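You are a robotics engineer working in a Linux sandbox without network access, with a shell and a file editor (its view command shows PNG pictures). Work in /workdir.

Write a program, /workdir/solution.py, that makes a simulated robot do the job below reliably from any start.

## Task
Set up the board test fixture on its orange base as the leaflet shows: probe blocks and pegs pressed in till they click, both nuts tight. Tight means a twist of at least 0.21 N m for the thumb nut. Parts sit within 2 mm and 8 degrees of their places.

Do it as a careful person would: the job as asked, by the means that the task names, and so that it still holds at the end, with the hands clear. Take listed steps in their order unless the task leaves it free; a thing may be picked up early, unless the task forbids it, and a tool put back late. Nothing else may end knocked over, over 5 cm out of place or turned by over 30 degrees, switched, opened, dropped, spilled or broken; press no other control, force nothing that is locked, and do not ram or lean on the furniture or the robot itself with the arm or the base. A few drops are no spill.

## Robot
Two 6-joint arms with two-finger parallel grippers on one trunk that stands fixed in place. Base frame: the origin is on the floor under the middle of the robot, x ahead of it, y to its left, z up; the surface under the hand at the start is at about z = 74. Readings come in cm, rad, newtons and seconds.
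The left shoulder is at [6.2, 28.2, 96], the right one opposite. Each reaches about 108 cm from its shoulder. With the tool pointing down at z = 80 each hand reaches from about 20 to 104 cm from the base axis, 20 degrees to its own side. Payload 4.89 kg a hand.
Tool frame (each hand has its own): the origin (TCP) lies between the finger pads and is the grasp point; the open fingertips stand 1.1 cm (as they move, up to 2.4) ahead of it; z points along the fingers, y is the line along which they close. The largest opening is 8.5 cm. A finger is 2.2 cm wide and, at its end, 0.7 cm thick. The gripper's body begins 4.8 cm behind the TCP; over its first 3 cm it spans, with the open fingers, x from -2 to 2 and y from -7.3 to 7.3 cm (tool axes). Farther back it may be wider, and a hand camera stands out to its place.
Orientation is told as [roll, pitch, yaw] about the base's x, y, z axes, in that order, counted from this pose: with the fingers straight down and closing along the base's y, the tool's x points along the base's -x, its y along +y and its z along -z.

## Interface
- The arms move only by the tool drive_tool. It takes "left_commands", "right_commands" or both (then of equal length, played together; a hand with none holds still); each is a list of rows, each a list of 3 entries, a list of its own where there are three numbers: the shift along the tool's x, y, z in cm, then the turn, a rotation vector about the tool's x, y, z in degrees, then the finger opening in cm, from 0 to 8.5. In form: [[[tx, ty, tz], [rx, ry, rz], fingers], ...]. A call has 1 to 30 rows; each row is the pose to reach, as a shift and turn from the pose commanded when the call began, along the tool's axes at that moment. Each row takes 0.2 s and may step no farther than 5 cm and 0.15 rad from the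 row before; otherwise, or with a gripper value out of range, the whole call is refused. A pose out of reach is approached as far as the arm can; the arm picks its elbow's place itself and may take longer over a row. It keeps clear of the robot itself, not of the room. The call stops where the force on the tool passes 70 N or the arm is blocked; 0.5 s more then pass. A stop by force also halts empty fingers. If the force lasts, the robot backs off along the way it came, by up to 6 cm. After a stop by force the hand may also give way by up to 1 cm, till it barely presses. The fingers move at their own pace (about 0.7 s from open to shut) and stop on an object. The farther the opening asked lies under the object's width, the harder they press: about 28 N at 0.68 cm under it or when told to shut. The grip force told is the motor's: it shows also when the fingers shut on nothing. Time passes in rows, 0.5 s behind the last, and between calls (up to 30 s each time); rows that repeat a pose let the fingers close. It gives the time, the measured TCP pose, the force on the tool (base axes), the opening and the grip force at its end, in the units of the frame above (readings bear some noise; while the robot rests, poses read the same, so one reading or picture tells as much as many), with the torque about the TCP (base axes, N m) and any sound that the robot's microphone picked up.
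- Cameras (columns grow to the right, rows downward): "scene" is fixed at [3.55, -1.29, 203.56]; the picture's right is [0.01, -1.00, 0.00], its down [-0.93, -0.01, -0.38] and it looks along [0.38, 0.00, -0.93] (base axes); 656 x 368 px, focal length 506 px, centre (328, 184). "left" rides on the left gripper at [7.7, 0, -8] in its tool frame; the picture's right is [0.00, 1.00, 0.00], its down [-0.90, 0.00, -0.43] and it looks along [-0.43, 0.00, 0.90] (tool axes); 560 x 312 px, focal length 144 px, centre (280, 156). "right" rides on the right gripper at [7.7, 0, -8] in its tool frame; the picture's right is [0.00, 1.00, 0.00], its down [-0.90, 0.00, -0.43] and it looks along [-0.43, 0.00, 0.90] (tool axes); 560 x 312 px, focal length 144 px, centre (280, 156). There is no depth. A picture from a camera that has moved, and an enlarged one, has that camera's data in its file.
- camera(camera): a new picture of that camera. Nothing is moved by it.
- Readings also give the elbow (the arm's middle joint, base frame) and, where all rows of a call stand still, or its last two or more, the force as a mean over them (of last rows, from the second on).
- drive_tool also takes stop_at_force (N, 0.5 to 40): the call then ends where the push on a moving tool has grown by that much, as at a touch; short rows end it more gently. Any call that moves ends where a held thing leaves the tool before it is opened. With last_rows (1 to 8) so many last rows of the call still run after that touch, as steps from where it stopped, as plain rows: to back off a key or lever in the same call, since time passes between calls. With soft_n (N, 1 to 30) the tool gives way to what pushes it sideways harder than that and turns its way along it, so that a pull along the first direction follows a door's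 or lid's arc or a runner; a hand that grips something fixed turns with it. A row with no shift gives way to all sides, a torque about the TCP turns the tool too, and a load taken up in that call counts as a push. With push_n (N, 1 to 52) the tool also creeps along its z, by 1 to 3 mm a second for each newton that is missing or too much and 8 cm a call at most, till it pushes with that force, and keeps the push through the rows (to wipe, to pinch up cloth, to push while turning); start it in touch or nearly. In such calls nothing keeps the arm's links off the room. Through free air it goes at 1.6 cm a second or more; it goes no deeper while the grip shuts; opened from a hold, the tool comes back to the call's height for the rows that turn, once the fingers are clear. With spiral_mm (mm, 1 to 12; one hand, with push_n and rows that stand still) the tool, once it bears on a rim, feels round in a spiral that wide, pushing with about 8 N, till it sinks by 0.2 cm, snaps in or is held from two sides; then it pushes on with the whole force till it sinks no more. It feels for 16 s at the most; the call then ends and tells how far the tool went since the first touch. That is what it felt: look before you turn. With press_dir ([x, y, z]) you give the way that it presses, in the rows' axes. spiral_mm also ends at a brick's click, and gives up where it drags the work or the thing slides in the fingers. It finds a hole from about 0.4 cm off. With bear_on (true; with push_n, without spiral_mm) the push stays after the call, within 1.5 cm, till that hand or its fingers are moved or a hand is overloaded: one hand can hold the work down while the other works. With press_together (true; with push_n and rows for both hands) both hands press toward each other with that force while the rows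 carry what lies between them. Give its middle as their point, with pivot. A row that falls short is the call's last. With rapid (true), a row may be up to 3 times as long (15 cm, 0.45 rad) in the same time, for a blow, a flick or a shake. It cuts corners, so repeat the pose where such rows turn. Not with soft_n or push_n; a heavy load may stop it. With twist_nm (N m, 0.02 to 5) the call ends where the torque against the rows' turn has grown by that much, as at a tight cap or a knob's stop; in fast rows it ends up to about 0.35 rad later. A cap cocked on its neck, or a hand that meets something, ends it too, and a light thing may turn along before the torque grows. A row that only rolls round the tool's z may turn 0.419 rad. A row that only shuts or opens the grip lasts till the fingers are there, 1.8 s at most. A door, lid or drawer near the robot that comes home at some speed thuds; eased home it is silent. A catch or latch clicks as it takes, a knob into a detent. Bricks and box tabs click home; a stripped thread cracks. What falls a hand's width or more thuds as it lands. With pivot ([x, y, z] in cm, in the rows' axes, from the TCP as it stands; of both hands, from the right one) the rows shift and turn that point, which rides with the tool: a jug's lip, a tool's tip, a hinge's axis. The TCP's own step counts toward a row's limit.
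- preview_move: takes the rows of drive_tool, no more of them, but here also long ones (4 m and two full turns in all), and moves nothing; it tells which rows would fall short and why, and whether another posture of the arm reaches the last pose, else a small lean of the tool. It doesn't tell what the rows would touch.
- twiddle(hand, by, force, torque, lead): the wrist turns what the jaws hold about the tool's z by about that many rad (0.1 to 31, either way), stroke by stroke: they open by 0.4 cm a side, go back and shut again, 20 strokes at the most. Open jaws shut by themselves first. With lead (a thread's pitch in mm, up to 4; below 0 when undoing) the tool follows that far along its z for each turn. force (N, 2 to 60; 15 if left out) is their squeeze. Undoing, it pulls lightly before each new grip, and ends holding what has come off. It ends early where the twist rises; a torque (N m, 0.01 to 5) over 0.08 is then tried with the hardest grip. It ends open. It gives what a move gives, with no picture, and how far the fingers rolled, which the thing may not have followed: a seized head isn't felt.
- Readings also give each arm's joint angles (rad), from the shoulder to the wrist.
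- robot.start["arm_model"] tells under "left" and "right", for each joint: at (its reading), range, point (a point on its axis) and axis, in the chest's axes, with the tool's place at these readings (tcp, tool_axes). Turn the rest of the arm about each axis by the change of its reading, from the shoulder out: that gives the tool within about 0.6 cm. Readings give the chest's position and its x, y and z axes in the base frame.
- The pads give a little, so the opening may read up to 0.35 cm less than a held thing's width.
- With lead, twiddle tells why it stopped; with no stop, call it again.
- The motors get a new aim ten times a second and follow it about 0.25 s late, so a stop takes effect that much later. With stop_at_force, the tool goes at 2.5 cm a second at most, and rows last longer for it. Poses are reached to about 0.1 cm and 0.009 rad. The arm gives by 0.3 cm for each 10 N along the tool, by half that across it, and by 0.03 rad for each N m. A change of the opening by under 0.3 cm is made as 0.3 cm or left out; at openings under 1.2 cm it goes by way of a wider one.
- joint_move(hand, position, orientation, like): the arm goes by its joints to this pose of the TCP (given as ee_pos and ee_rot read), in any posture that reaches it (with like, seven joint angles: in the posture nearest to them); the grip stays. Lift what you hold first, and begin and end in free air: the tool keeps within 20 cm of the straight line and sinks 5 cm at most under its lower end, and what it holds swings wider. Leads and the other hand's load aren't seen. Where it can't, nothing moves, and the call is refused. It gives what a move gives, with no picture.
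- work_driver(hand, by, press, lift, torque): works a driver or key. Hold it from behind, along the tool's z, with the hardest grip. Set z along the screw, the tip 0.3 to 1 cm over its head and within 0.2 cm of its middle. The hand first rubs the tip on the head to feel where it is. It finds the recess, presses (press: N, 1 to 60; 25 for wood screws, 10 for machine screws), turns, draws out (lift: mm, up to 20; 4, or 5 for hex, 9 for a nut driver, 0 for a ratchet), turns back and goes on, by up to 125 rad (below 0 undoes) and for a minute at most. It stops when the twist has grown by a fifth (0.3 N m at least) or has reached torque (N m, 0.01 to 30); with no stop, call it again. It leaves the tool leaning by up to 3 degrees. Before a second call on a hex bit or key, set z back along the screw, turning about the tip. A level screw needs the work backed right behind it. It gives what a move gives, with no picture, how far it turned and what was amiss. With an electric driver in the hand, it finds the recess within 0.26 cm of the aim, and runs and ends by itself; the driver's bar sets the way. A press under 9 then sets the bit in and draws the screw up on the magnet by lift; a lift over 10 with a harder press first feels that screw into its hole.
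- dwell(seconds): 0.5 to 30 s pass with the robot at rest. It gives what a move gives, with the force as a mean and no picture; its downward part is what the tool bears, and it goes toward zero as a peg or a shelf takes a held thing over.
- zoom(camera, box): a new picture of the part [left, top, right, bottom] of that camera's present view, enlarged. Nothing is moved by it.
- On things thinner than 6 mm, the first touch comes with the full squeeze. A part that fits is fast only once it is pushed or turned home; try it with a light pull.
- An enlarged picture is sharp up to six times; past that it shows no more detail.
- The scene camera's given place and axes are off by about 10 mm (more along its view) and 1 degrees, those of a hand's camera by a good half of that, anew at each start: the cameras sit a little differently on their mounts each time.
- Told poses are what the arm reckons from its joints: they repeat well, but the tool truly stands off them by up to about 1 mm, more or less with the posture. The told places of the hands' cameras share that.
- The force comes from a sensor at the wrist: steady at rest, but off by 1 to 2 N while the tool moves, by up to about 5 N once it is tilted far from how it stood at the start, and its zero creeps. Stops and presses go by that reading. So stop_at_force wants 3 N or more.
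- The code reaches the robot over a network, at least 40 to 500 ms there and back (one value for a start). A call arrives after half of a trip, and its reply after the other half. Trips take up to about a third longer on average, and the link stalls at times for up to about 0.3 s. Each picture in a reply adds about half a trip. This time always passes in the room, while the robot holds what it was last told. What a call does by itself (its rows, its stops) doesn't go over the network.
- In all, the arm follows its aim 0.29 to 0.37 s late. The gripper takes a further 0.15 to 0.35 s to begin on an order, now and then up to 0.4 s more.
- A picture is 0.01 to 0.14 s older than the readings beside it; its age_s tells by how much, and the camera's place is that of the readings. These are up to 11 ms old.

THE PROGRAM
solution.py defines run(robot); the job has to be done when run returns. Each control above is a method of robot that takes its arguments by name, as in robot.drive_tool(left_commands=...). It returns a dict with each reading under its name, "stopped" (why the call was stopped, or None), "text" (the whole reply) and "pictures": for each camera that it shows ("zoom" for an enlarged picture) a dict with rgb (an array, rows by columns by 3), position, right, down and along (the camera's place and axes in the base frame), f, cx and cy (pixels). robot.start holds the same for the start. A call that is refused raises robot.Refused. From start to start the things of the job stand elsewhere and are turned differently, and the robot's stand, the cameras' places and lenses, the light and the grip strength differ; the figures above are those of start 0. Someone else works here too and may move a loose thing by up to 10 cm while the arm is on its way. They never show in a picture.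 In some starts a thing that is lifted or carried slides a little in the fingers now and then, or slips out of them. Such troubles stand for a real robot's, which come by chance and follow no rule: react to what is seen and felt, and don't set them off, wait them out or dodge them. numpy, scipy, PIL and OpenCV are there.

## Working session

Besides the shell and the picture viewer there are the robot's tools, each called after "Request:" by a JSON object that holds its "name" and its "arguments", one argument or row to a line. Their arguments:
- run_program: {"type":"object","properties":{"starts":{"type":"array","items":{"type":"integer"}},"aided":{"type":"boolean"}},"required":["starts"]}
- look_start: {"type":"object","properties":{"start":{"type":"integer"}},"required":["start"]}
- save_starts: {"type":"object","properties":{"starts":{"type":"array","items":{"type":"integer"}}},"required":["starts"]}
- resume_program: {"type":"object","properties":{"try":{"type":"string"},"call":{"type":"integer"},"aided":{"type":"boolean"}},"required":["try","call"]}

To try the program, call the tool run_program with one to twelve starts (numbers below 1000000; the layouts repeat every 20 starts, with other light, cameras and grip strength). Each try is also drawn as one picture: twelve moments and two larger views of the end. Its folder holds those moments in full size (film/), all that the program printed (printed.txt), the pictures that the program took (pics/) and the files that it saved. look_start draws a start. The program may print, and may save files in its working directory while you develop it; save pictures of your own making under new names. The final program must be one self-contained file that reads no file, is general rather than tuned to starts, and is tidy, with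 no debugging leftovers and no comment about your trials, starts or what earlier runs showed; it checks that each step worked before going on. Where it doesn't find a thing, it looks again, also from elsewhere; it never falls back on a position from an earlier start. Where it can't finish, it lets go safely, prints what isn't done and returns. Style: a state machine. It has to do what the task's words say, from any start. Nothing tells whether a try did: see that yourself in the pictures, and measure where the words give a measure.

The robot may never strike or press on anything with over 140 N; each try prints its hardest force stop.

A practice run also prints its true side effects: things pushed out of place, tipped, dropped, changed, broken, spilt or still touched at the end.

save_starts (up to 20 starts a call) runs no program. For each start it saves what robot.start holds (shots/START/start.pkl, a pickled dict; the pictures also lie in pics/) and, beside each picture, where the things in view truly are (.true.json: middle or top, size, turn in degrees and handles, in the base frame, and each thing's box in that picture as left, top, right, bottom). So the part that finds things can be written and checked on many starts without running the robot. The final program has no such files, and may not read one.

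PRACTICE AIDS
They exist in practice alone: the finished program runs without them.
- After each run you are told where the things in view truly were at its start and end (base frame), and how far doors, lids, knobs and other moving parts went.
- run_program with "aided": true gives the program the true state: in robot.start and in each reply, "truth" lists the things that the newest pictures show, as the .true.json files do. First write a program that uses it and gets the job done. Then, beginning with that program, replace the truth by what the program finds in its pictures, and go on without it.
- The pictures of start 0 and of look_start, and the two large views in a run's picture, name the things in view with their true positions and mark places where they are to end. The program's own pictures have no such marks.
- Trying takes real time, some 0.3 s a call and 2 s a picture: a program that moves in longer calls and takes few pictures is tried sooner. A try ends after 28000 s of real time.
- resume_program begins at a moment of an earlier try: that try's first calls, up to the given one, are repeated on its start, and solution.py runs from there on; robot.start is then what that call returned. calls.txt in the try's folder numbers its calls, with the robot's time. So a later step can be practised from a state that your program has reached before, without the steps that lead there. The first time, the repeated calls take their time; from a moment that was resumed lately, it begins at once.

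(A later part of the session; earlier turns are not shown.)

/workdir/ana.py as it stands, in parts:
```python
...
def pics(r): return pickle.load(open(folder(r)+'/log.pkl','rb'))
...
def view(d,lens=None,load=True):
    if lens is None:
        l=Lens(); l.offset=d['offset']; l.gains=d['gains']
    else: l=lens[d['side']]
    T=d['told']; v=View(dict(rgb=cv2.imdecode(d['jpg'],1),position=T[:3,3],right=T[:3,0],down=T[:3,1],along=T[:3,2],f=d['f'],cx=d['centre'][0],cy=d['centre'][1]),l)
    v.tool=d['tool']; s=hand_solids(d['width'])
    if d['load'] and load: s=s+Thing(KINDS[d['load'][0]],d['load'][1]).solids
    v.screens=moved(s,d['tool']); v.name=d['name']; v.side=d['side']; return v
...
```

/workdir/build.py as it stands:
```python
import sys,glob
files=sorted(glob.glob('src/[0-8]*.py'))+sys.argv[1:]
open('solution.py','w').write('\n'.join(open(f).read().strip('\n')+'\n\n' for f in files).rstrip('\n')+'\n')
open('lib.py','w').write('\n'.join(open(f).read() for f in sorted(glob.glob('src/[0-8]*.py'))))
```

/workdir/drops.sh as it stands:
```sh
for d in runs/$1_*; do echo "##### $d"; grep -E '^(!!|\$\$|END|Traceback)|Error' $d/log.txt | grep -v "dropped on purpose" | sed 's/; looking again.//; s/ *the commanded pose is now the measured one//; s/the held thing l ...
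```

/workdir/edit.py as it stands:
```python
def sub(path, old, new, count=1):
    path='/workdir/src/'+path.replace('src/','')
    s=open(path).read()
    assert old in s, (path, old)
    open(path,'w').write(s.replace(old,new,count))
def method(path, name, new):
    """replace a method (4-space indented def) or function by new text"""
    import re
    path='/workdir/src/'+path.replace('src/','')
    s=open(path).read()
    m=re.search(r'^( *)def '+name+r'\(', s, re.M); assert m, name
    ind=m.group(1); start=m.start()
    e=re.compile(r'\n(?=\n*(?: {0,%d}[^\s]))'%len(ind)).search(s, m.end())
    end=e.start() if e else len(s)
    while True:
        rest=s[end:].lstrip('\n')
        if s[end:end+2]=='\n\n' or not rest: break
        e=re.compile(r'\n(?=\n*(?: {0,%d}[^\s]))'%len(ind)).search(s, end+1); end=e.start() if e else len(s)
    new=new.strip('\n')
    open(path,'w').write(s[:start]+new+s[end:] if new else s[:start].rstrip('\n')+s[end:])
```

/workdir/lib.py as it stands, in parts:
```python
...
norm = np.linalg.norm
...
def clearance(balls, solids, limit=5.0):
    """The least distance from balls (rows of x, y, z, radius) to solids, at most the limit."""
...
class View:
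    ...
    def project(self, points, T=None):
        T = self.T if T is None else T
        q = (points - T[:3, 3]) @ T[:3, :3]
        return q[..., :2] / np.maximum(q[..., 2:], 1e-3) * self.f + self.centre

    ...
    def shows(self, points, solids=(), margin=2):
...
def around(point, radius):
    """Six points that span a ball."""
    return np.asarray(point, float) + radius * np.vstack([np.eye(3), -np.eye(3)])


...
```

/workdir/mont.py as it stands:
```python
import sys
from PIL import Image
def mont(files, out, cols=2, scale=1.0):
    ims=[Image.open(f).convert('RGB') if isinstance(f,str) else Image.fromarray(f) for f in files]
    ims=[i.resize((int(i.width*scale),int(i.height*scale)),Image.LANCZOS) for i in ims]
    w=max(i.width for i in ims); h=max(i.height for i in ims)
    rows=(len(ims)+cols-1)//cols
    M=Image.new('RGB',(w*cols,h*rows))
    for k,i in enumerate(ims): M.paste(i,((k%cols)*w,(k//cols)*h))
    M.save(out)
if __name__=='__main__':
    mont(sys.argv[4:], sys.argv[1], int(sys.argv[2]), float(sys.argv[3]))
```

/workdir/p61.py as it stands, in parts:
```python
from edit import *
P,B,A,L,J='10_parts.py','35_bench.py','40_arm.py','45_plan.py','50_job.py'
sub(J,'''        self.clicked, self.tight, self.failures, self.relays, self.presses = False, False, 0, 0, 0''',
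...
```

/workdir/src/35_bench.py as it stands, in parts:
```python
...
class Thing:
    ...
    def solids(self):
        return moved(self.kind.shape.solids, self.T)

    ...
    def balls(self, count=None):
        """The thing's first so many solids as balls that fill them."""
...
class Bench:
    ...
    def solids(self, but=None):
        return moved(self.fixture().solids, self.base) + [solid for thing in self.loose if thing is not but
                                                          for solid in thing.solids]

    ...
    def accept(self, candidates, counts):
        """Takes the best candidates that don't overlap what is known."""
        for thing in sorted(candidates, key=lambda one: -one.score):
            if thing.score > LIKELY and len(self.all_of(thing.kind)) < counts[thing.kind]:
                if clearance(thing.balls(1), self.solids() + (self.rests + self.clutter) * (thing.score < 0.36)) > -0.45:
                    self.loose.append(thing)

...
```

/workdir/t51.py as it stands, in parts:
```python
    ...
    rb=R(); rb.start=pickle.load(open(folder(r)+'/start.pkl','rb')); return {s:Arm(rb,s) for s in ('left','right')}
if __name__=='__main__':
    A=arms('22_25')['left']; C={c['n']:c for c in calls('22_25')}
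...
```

```bash
cd /workdir && python - <<'E'
from edit import *
sub('35_bench.py','''                if clearance(thing.balls(1), self.solids() + (self.rests + self.clutter) * (thing.score < 0.36)) > -0.45:''',
'''                doubtful = self.rests + self.clutter if thing.score < 0.36 else []
                if clearance(thing.balls(1), self.solids() + doubtful) > -0.45:''')
E
grep -n '\] \* \|\* \[' src/*.py | cut -c1-170; python build.py; cat > crop.py <<'E'
from ana import *
def crops(r,pt,n0,n1=None,rad_=4,count=4,size=300,items=None):
    L=pics(r); ims=[]; pt=np.array(pt,float)
    sel=[(k,d) for k,d in enumerate(L) if d['n']>n0 and d['n']<(n1 or n0+70)]
    vs=[(k,view(d)) for k,d in sel]
    vs=[(k,v) for k,v in vs if v.shows(pt,margin=12)[0]]
    vs.sort(key=lambda kv:norm(kv[1].eye-pt)/kv[1].f)
    for k,v in vs[:count]:
        uv=v.project(around(pt,rad_)); c=v.project(pt[None])[0]; h=int(np.ptp(uv,axis=0).max()/2)+1
        im=cv2.copyMakeBorder(np.ascontiguousarray(v.rgb),h,h,h,h,0); x,y=int(c[0])+h,int(c[1])+h
        im=cv2.resize(im[y-h:y+h,x-h:x+h],(size,size),interpolation=cv2.INTER_CUBIC); cv2.putText(im,f"{r} {k} {v.name}",(3,14),0,0.5,(255,255,0),1); ims.append(im)
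    return ims+[np.zeros((size,size,3),np.uint8)]*(count-len(ims))
if __name__=='__main__':
    cases=[('23_40',(65,-3.1,78.4),119),('23_44',(70.7,18.1,78.6),118),('23_44',(71.9,3.6,77.9),275),('23_45',(60,6.3,77.8),58),('23_45',(57.7,11.6,74.6),312),
     ('23_46',(64.6,-12.9,77.8),59),('23_46',(53.9,-1.4,78),171),('23_49',(58.5,5.3,77.9),188),('23_51',(44.5,10.7,75.2),101),('23_54',(53.8,7.9,74.6),194),('23_55',(67.2,15.6,75.2),78),('23_57',(57.8,2.9,78.5),117),
     ('23_54',(58.5,2.3,77.9),361),('23_45',(60.5,1.2,77.9),541),('23_46',(74.6,0.2,77.9),398)]
    ims=[]
    for c in cases: ims+=crops(*c,n1=c[2]+40,count=2,size=250)
    mont(ims,'v/a.png',6,1.0)
E
python crop.py
```

```text
src/10_parts.py:37:                    edges.append(line((x, y, z0), (x, y, z1), 0.2)[:, :] * [1, 1, 1, side, side, side])
src/10_parts.py:200:    return np.vstack([half, half * [1, -1, 1, 1], body])
src/20_vision.py:101:        across = t[..., 0] * n[..., 0] ** 2 + 2 * t[..., 1] * n[..., 0] * n[..., 1] + t[..., 2] * n[..., 1] ** 2
src/20_vision.py:110:        grid = uv[:, None] + s[None, :, None] * n[:, None]
src/20_vision.py:121:        return uv + offset[:, None] * n, n, weight
src/20_vision.py:166:                miss = ((q[:, :2] / q[:, 2:] * view.f + view.centre - uv) * n).sum(1)
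src/20_vision.py:167:                g = (np.c_[n, -(n * q[:, :2]).sum(1) / q[:, 2]] * view.f / q[:, 2:]) @ C[:3, :3].T
src/30_find.py:128:        return [self.xy[labels == k] for k in order if stats[k, 4] * self.pitch ** 2 >= least]
src/35_bench.py:164:        starts = [thing.T] + [thing.T @ end_for_end(NUT_THICK)] * (kind is NUT_KIND)
src/35_bench.py:170:        best, freedom = max(found, key=lambda one: one[0].score * freedoms[one[1]] * (one[0].bottom > TABLE_Z - 0.3))
src/35_bench.py:234:        self.free_spots = chart.xy[::14, ::14][room[::14, ::14] * chart.pitch > 4.0]
src/40_arm.py:63:        link = unit(-z[2] * e + ze * UP)
src/40_arm.py:169:        self.drive([self.aim] * 2, push_n=push, spiral_mm=4, press_dir=(self.aim[:3, :3].T @ -UP).tolist())
src/40_arm.py:217:        some = {arm: (path + [path[-1]] * count)[:min(count, 20)] for arm, path in paths.items()}
src/45_plan.py:67:                edge = R[:, 0] * (1 if R[:, 0] @ down >= 0 else -1)
src/50_job.py:27:RUN_DOWN = [(12.0, 0.24)] * 4 + [(5.0, 0.24), (3.0, 0.215), (3.0, 0.215)]  # turns, each with the twist (N m) that ends it
src/50_job.py:79:        obstacles = self.bench.obstacles(but, bold) + [SUPERSTRUCTURE.moved(self.bench.base)] * finished
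src/50_job.py:153:            T = arm.within_reach(arm.viewpoint(base[:3, 3], hand_turn(yaw * arm.inward, (lean[0] * arm.inward, lean[1])), 25))
src/50_job.py:192:            T = bench.base @ bridge.T @ shifted(step.place, -bridge.T[2, 3] * UP)
src/50_job.py:223:        sorts = [functools.cache(seats) for seats in (lambda _: [self.final_seat()] * due, self.tray_seats, self.open_seats)]
```

View /workdir/v/a.png

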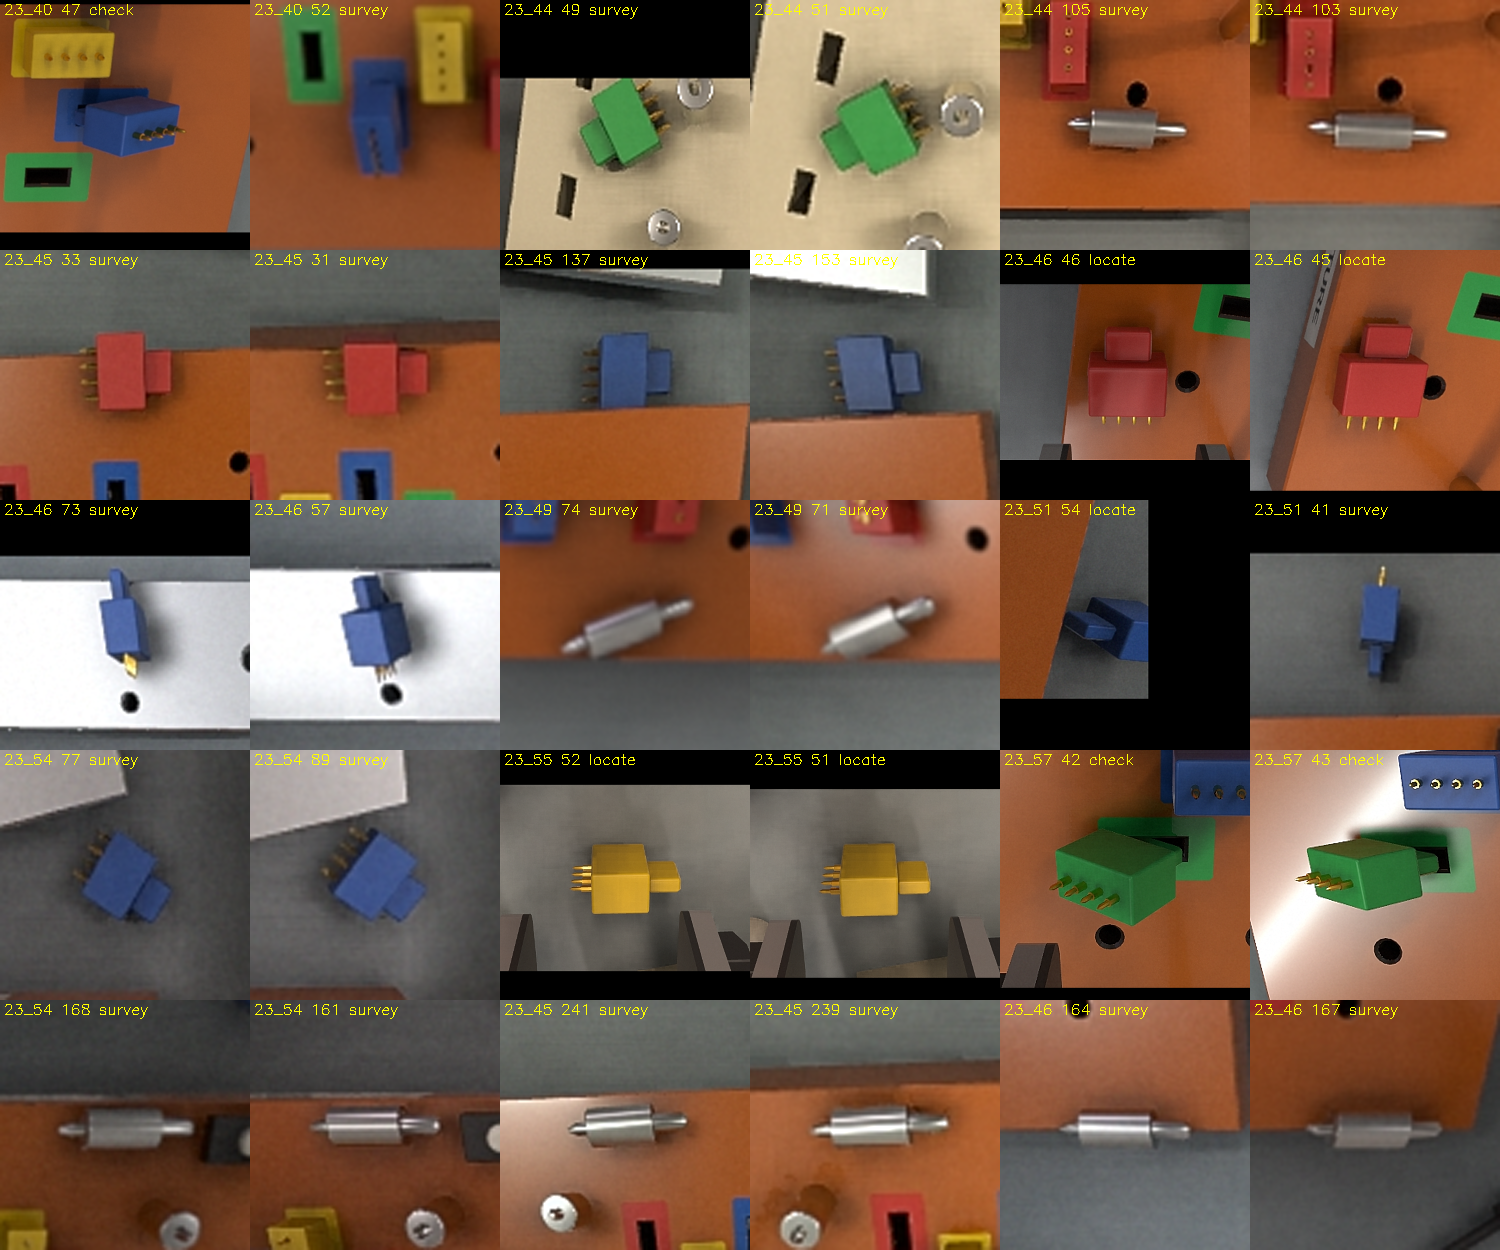

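```bash
cd /workdir && cat > story.sh <<'E'
# story.sh RUN_START from_call to_call : decisions only
awk -v a=$2 -v b=$3 '/^ +#[0-9]+ /{n=substr($1,2)+0} n>=a && n<=b' runs/0${1%_*}_start${1#*_}/log.txt | grep -E "^(!!|\\$\\$|    (plan|refit|misfit)|        ${4:-post})|spiral|stopped|drive_tool 1  .* g=[1-9]" | grep -v "on purpose" | sed 's/the left tool went since the first touch//; s/the right tool went since the first touch//; s/ tilt 90.0//; s/ Mz=[-0-9.]*//; s/{[^}]*}//; s/  */ /g' | cut -c1-150 | uniq
E
bash story.sh 23_44 275 530 | head -75
```

```text
$$ DROP post near [73.08 0.23 92.41]
 #276 drive_tool 1 t=499 l p=[73.08 0.24 92.44] F=[ 1.1 0.4 -1. ] w=0.00 g=20 
 post [78.76 18.43 77.9 ] yaw 73.9 tilt 0.0 0.60
 post [74.3 19.67 77.9 ] yaw 73.9 tilt 0.0 0.59
 post [79.23 50.26 75.1 ] yaw 0.0 tilt 0.0 0.46
 plan: True left post at [74.3 19.67 79. ] tilt 0 w 1.3 open 2.5 cost 0.20 final True [70.81 4.01 77.2 ]
 refit: True post [74.39 19.69 77.9 ] yaw 73.9 tilt 0.0 score 0.58
 plan: True left post at [74.39 19.69 79. ] tilt 0 w 1.3 open 2.5 cost 0.14 final True [70.81 4.01 77.2 ]
 refit: True post [74.29 19.67 78.02] yaw 73.9 tilt 0.9 score 0.60
 #313 drive_tool 1 t=567 l p=[74.39 19.65 81.21] F=[ 0.7 0.3 -0.2] w=1.27 g=25 
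 #318 drive_tool 1 t=576 l p=[70.74 3.95 82.17] F=[ 0.9 0.4 -0.8] w=1.27 g=25 
 #319 drive_tool 1 t=577 l p=[70.74 3.95 82.18] F=[ 1.2 0.1 -1.1] w=1.27 g=24 
 #320 drive_tool 1 t=578 l p=[70.81 4.03 82.08] F=[ 1.1 0.2 -0.1] w=1.27 g=25 
 #321 drive_tool 15 t=582 l p=[70.85 3.97 80.91] F=[0.7 0.1 0.6] w=1.27 g=25 stopped in row 14 (left hand): force; 
 #322 drive_tool 2 t=589 l p=[70.7 3.85 80.88] F=[ 2.7 -0.4 0.2] w=1.27 g=25 : [-0.16, -0.1, -0.03]|stopped in row 2 (left hand): it sank and bears ag
 #323 drive_tool 1 t=590 l p=[70.71 3.88 80.88] F=[ 2.7 -0.1 0. ] w=1.27 g=25 
 misfit: 0.0917566235205119 post [70.83 3.97 77.14] yaw -89.9 tilt 0.0 score 0.77
 plan: True left post at [78.76 18.43 79. ] tilt 0 w 1.3 open 2.5 cost 0.09 final True [66.6 -7.98 77.2 ]
 refit: True post [78.82 18.39 77.9 ] yaw 73.9 tilt 0.0 score 0.63
 plan: True left post at [78.82 18.39 79. ] tilt 0 w 1.3 open 2.5 cost 0.06 final True [66.6 -7.98 77.2 ]
 refit: True post [78.74 18.44 78.08] yaw 73.9 tilt 0.6 score 0.61
 #334 drive_tool 1 t=605 l p=[78.76 18.46 81.22] F=[ 1.2 0.8 -0.3] w=1.27 g=24 
$$ DROP post near [75.73 5.19 92.49]
 #337 drive_tool 1 t=613 l p=[75.79 5.15 92.38] F=[ 1.1 0.7 -0.5] w=0.00 g=20 
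 post [ 73.85 -30.86 74.65] yaw 13.0 0.47
 post [69.28 43.97 74.65] yaw 179.9 0.47
 plan: True left post at [70.38 43.96 74.65] tilt 90 w 1.3 open 2.5 cost 0.38 final False [65.4 38.99 74.65]
 refit: True post [69.27 44. 74.65] yaw 179.9 score 0.43
 refit: True post [69.23 43.69 74.78] yaw -179.9 tilt 89.6 score 0.39
 plan: True left post at [70.33 43.7 74.79] tilt 90 w 1.3 open 2.5 cost 0.60 final False [65.4 38.99 74.65]
 refit: True post [69.23 43.69 74.78] yaw -179.9 tilt 89.6 score 0.33
 #376 drive_tool 1 t=685 l p=[71.62 43.76 76.69] F=[ 1.6 0.5 -0.6] w=1.35 g=25 
 #379 drive_tool 1 t=690 l p=[67.13 37.28 77.16] F=[1.1 0.1 0. ] w=1.35 g=25 
 #381 drive_tool 1 t=694 l p=[67.19 37.29 76.67] F=[1.7 0.3 0.8] w=1.35 g=25 
 plan: True left post at [66.18 38.22 74.65] tilt 45 w 1.3 open 2.5 cost 0.02 final True [66.62 -8.02 77.2 ]
 refit: True post [65.57 38.94 74.65] yaw 135.0 score 0.53
 plan: True left post at [66.41 38.22 74.65] tilt 45 w 1.3 open 2.5 cost 0.07 final True [66.62 -8.02 77.2 ]
 refit: True post [65.35 38.84 74.65] yaw 135.0 score 0.35
 #391 drive_tool 1 t=709 l p=[67.38 37.13 76.63] F=[ 1.7 1.7 -0.6] w=1.35 g=25 
 #396 drive_tool 1 t=720 l p=[64.62 -8.02 81.72] F=[-1.2 -1. 5. ] w=1.35 g=25 
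 #397 drive_tool 1 t=721 l p=[64.62 -8.01 81.72] F=[-1.1 -0.6 5.1] w=1.35 g=25 
 #398 drive_tool 1 t=722 l p=[64.63 -8. 81.67] F=[-1.3 -1.2 4.8] w=1.35 g=25 
 #399 drive_tool 15 t=725 l p=[64.61 -7.98 81.51] F=[-1. 0.6 5.1] w=1.35 g=25 stopped in row 9 (left hand): force; 
 #400 drive_tool 2 t=742 l p=[64.31 -7.85 81.23] F=[3.6 0.1 6.5] w=1.35 g=25 : [-0.28, 0.11, -0.25]
 #401 drive_tool 12 t=744 l p=[64.35 -7.86 81.32] F=[3. 1.1 2.5] w=1.35 g=25 stopped in row 5 (left hand): force; 
 #402 drive_tool 2 t=761 l p=[64.35 -7.86 81.19] F=[1.9 0.9 4.3] w=1.35 g=25 : [0.07, -0.04, -0.03]
 #403 drive_tool 12 t=763 l p=[64.3 -7.83 81.29] F=[ 0.9 -0.1 2.1] w=1.35 g=25 stopped in row 5 (left hand): force; 
 #404 drive_tool 2 t=780 l p=[64.34 -7.83 81.17] F=[ 4.1 -0.7 6.9] w=1.35 g=25 : [-0.01, 0.01, -0.04]
 #405 drive_tool 11 t=782 l p=[64.36 -7.86 81.22] F=[ 2.5 -0.9 1.2] w=1.35 g=25 stopped in row 5 (left hand): force; 
 #406 drive_tool 2 t=800 l p=[64.33 -7.92 81.13] F=[3.5 0.1 7.6] w=1.35 g=25 : [0.02, -0.06, -0.02]
!! seat: the post doesn't go into its place
 #411 drive_tool 10 t=810 l p=[55.85 15.17 78.26] F=[0.9 0.1 1.3] w=1.35 g=24 stopped in row 9 (left hand): force; 
 #412 drive_tool 1 t=812 l p=[55.85 15.17 78.27] F=[ 1.6 -0.6 1.4] w=1.35 g=25 
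 post [82.25 49.49 74.65] yaw -91.3 0.47
 post [94.99 2.78 75.1 ] yaw -0.0 tilt 0.0 0.39
 plan: False
!! No post is within reach; looking again.
 post [84.31 51.71 74.65] yaw -3.0 0.48
 post [60.58 22.13 74.65] yaw -92.0 0.41
 plan: True left post at [60.62 23.23 74.65] tilt 203 w 4.4 open 6.6 cost 0.86 final False [59.88 28.72 74.65]
 refit: True post [60.65 22.14 74.65] yaw -92.0 score 0.50
 refit: True post [60.65 22.14 74.65] yaw -92.0 score 0.41
 plan: True left post at [60.68 23.24 74.65] tilt 223 w 4.4 open 6.6 cost 0.49 final False [59.88 28.72 74.65]
 refit: True post [60.66 22.14 74.65] yaw -92.0 score 0.35
 #469 drive_tool 1 t=915 l p=[59.97 23.12 76.61] F=[ 0.2 -3.2 6.7] w=4.16 g=24 
!! carry: the post is no longer in the fingers
 post [ 73.86 -30.93 74.65] yaw 10.2 0.49
 post [78.83 13.91 78.55] yaw 73.3 0.41
 plan: True left post at [78.51 12.86 78.55] tilt 30 w 1.3 open 2.1 cost 3.37 final True [66.61 -8.02 77.2 ]
 refit: True post [79.1 14.2 78.55] yaw 73.3 score 0.29
 refit: True post [79.27 13.93 77.89] yaw 72.5 tilt 82.1 score 0.30
 plan: True left post at [78.92 12.9 78.04] tilt 75 w 1.3 open 2.1 cost 4.49 final False [80.88 5.72 74.65]
 refit: False post [79.27 13.93 77.89] yaw 72.5 tilt 82.1 score 0.30
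!! The post is not where it was seen; looking again.
```

```bash
cd /workdir; ls; wc -l src/*.py; cat hook.py
```

```text
ana.py
build.py
cal004.pkl
crop.py
data
data.py
dbg.py
dev.py
drops.sh
e1.py
e2.py
edit.py
explib.py
held.py
hook.py
hook_drop.py
lib.py
log.txt
meas.py
mont.py
p41.sh
p60.py
p61.py
pics
runs
sh.py
shots
show.py
solution.py
src
start0
story.sh
summ.sh
t1.py
t10.py
t11.py
t12.py
t13.py
t14.py
t15.py
t16.py
t17.py
t18.py
t19.py
t2.py
t20.py
t21.py
t22.py
t23.py
t24.py
t25.py
t26.py
t27.py
t3.py
t30.py
t31.py
t4.py
t40.py
t41.py
t42.py
t43.py
t44.py
t45.py
t46.py
t5.py
t50.py
t51.py
t52.py
t53.py
t54.py
t55.py
t56.py
t57.py
t58.py
t6.py
t7.py
t8.py
t9.py
v
x1.py
x10.py
x2.py
x3.py
x4.py
x5.py
x6.py
x7.py
x8.py
x9.py
  178 src/00_head.py
  201 src/10_parts.py
  212 src/20_vision.py
  225 src/30_find.py
  234 src/35_bench.py
  226 src/40_arm.py
  185 src/45_plan.py
  496 src/50_job.py
 1957 total
DROP_SHARE=dict(block=0.5,post=0.5,board=0.0,sleeve=0.6,bridge=0.0,nut=0.8,peg=0.6)
import random
MOST_STATES, MOST_MISHAPS = 1200, 200
THREAD = 0.0
NOW["limit"] = (2000, 2800)
rng = random.Random(os.getcwd() + str(time.time()))
DROP = dict(call=None, done=set(), row=None)
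def _tighten(self):
    if self.arm.load: self.let_go()
    self.step.tight = True
    return State.CHECK
Job.tighten = _tighten
_carry, _drive, _rows = Job.carry, Arm.drive, Arm.rows
def _c(self):
    k = len(self.steps)
    if k not in DROP['done'] and self.seat_aim.final and rng.random() < DROP_SHARE.get(self.step.kind.name.split()[-1], 0):
        DROP['call'] = 0 if rng.random() < 0.7 else 1
    if self.seat_aim.final: DROP['done'].add(k)
    try: return _carry(self)
    finally: DROP['call'] = None
def _d(self, poses, opening=None, **o):
    if DROP['call'] is not None and self.load:
        if DROP['call'] == 0:
            DROP['call'] = None
            k = rng.randrange(len(poses) // 4, len(poses))
            poses = (poses + [poses[-1]] * 3)[:k + 3][:30]
            DROP['row'] = min(k, len(poses) - 3)
            _drive(self, poses); DROP['row'] = None
            say(f"$$ DROP {self.load.kind.name} near {self.T[:3,3]}")
            self.grip(0)
            raise Trouble('dropped on purpose')
        DROP['call'] -= 1
    return _drive(self, poses, opening, **o)
def _r(self, poses, opening):
    rows = _rows(self, poses, opening)
    if DROP['row'] is not None:
        for r in rows[DROP['row']:]: r[2] = min(8.5, self.width + 2.0)
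    return rows
Job.carry, Arm.drive, Arm.rows = _c, _d, _r
def _af(self, state):
    self.step.failures += 1
    if self.step.failures > 5 and not self.arm.load and (self.step.clicks or self.step.kind is NUT_KIND):
        say(f"$$ GAVE UP {self.step.kind.name}")
        self.steps.pop(0)
        return State.CHOOSE
    return state
Job.after_failure = _af
```

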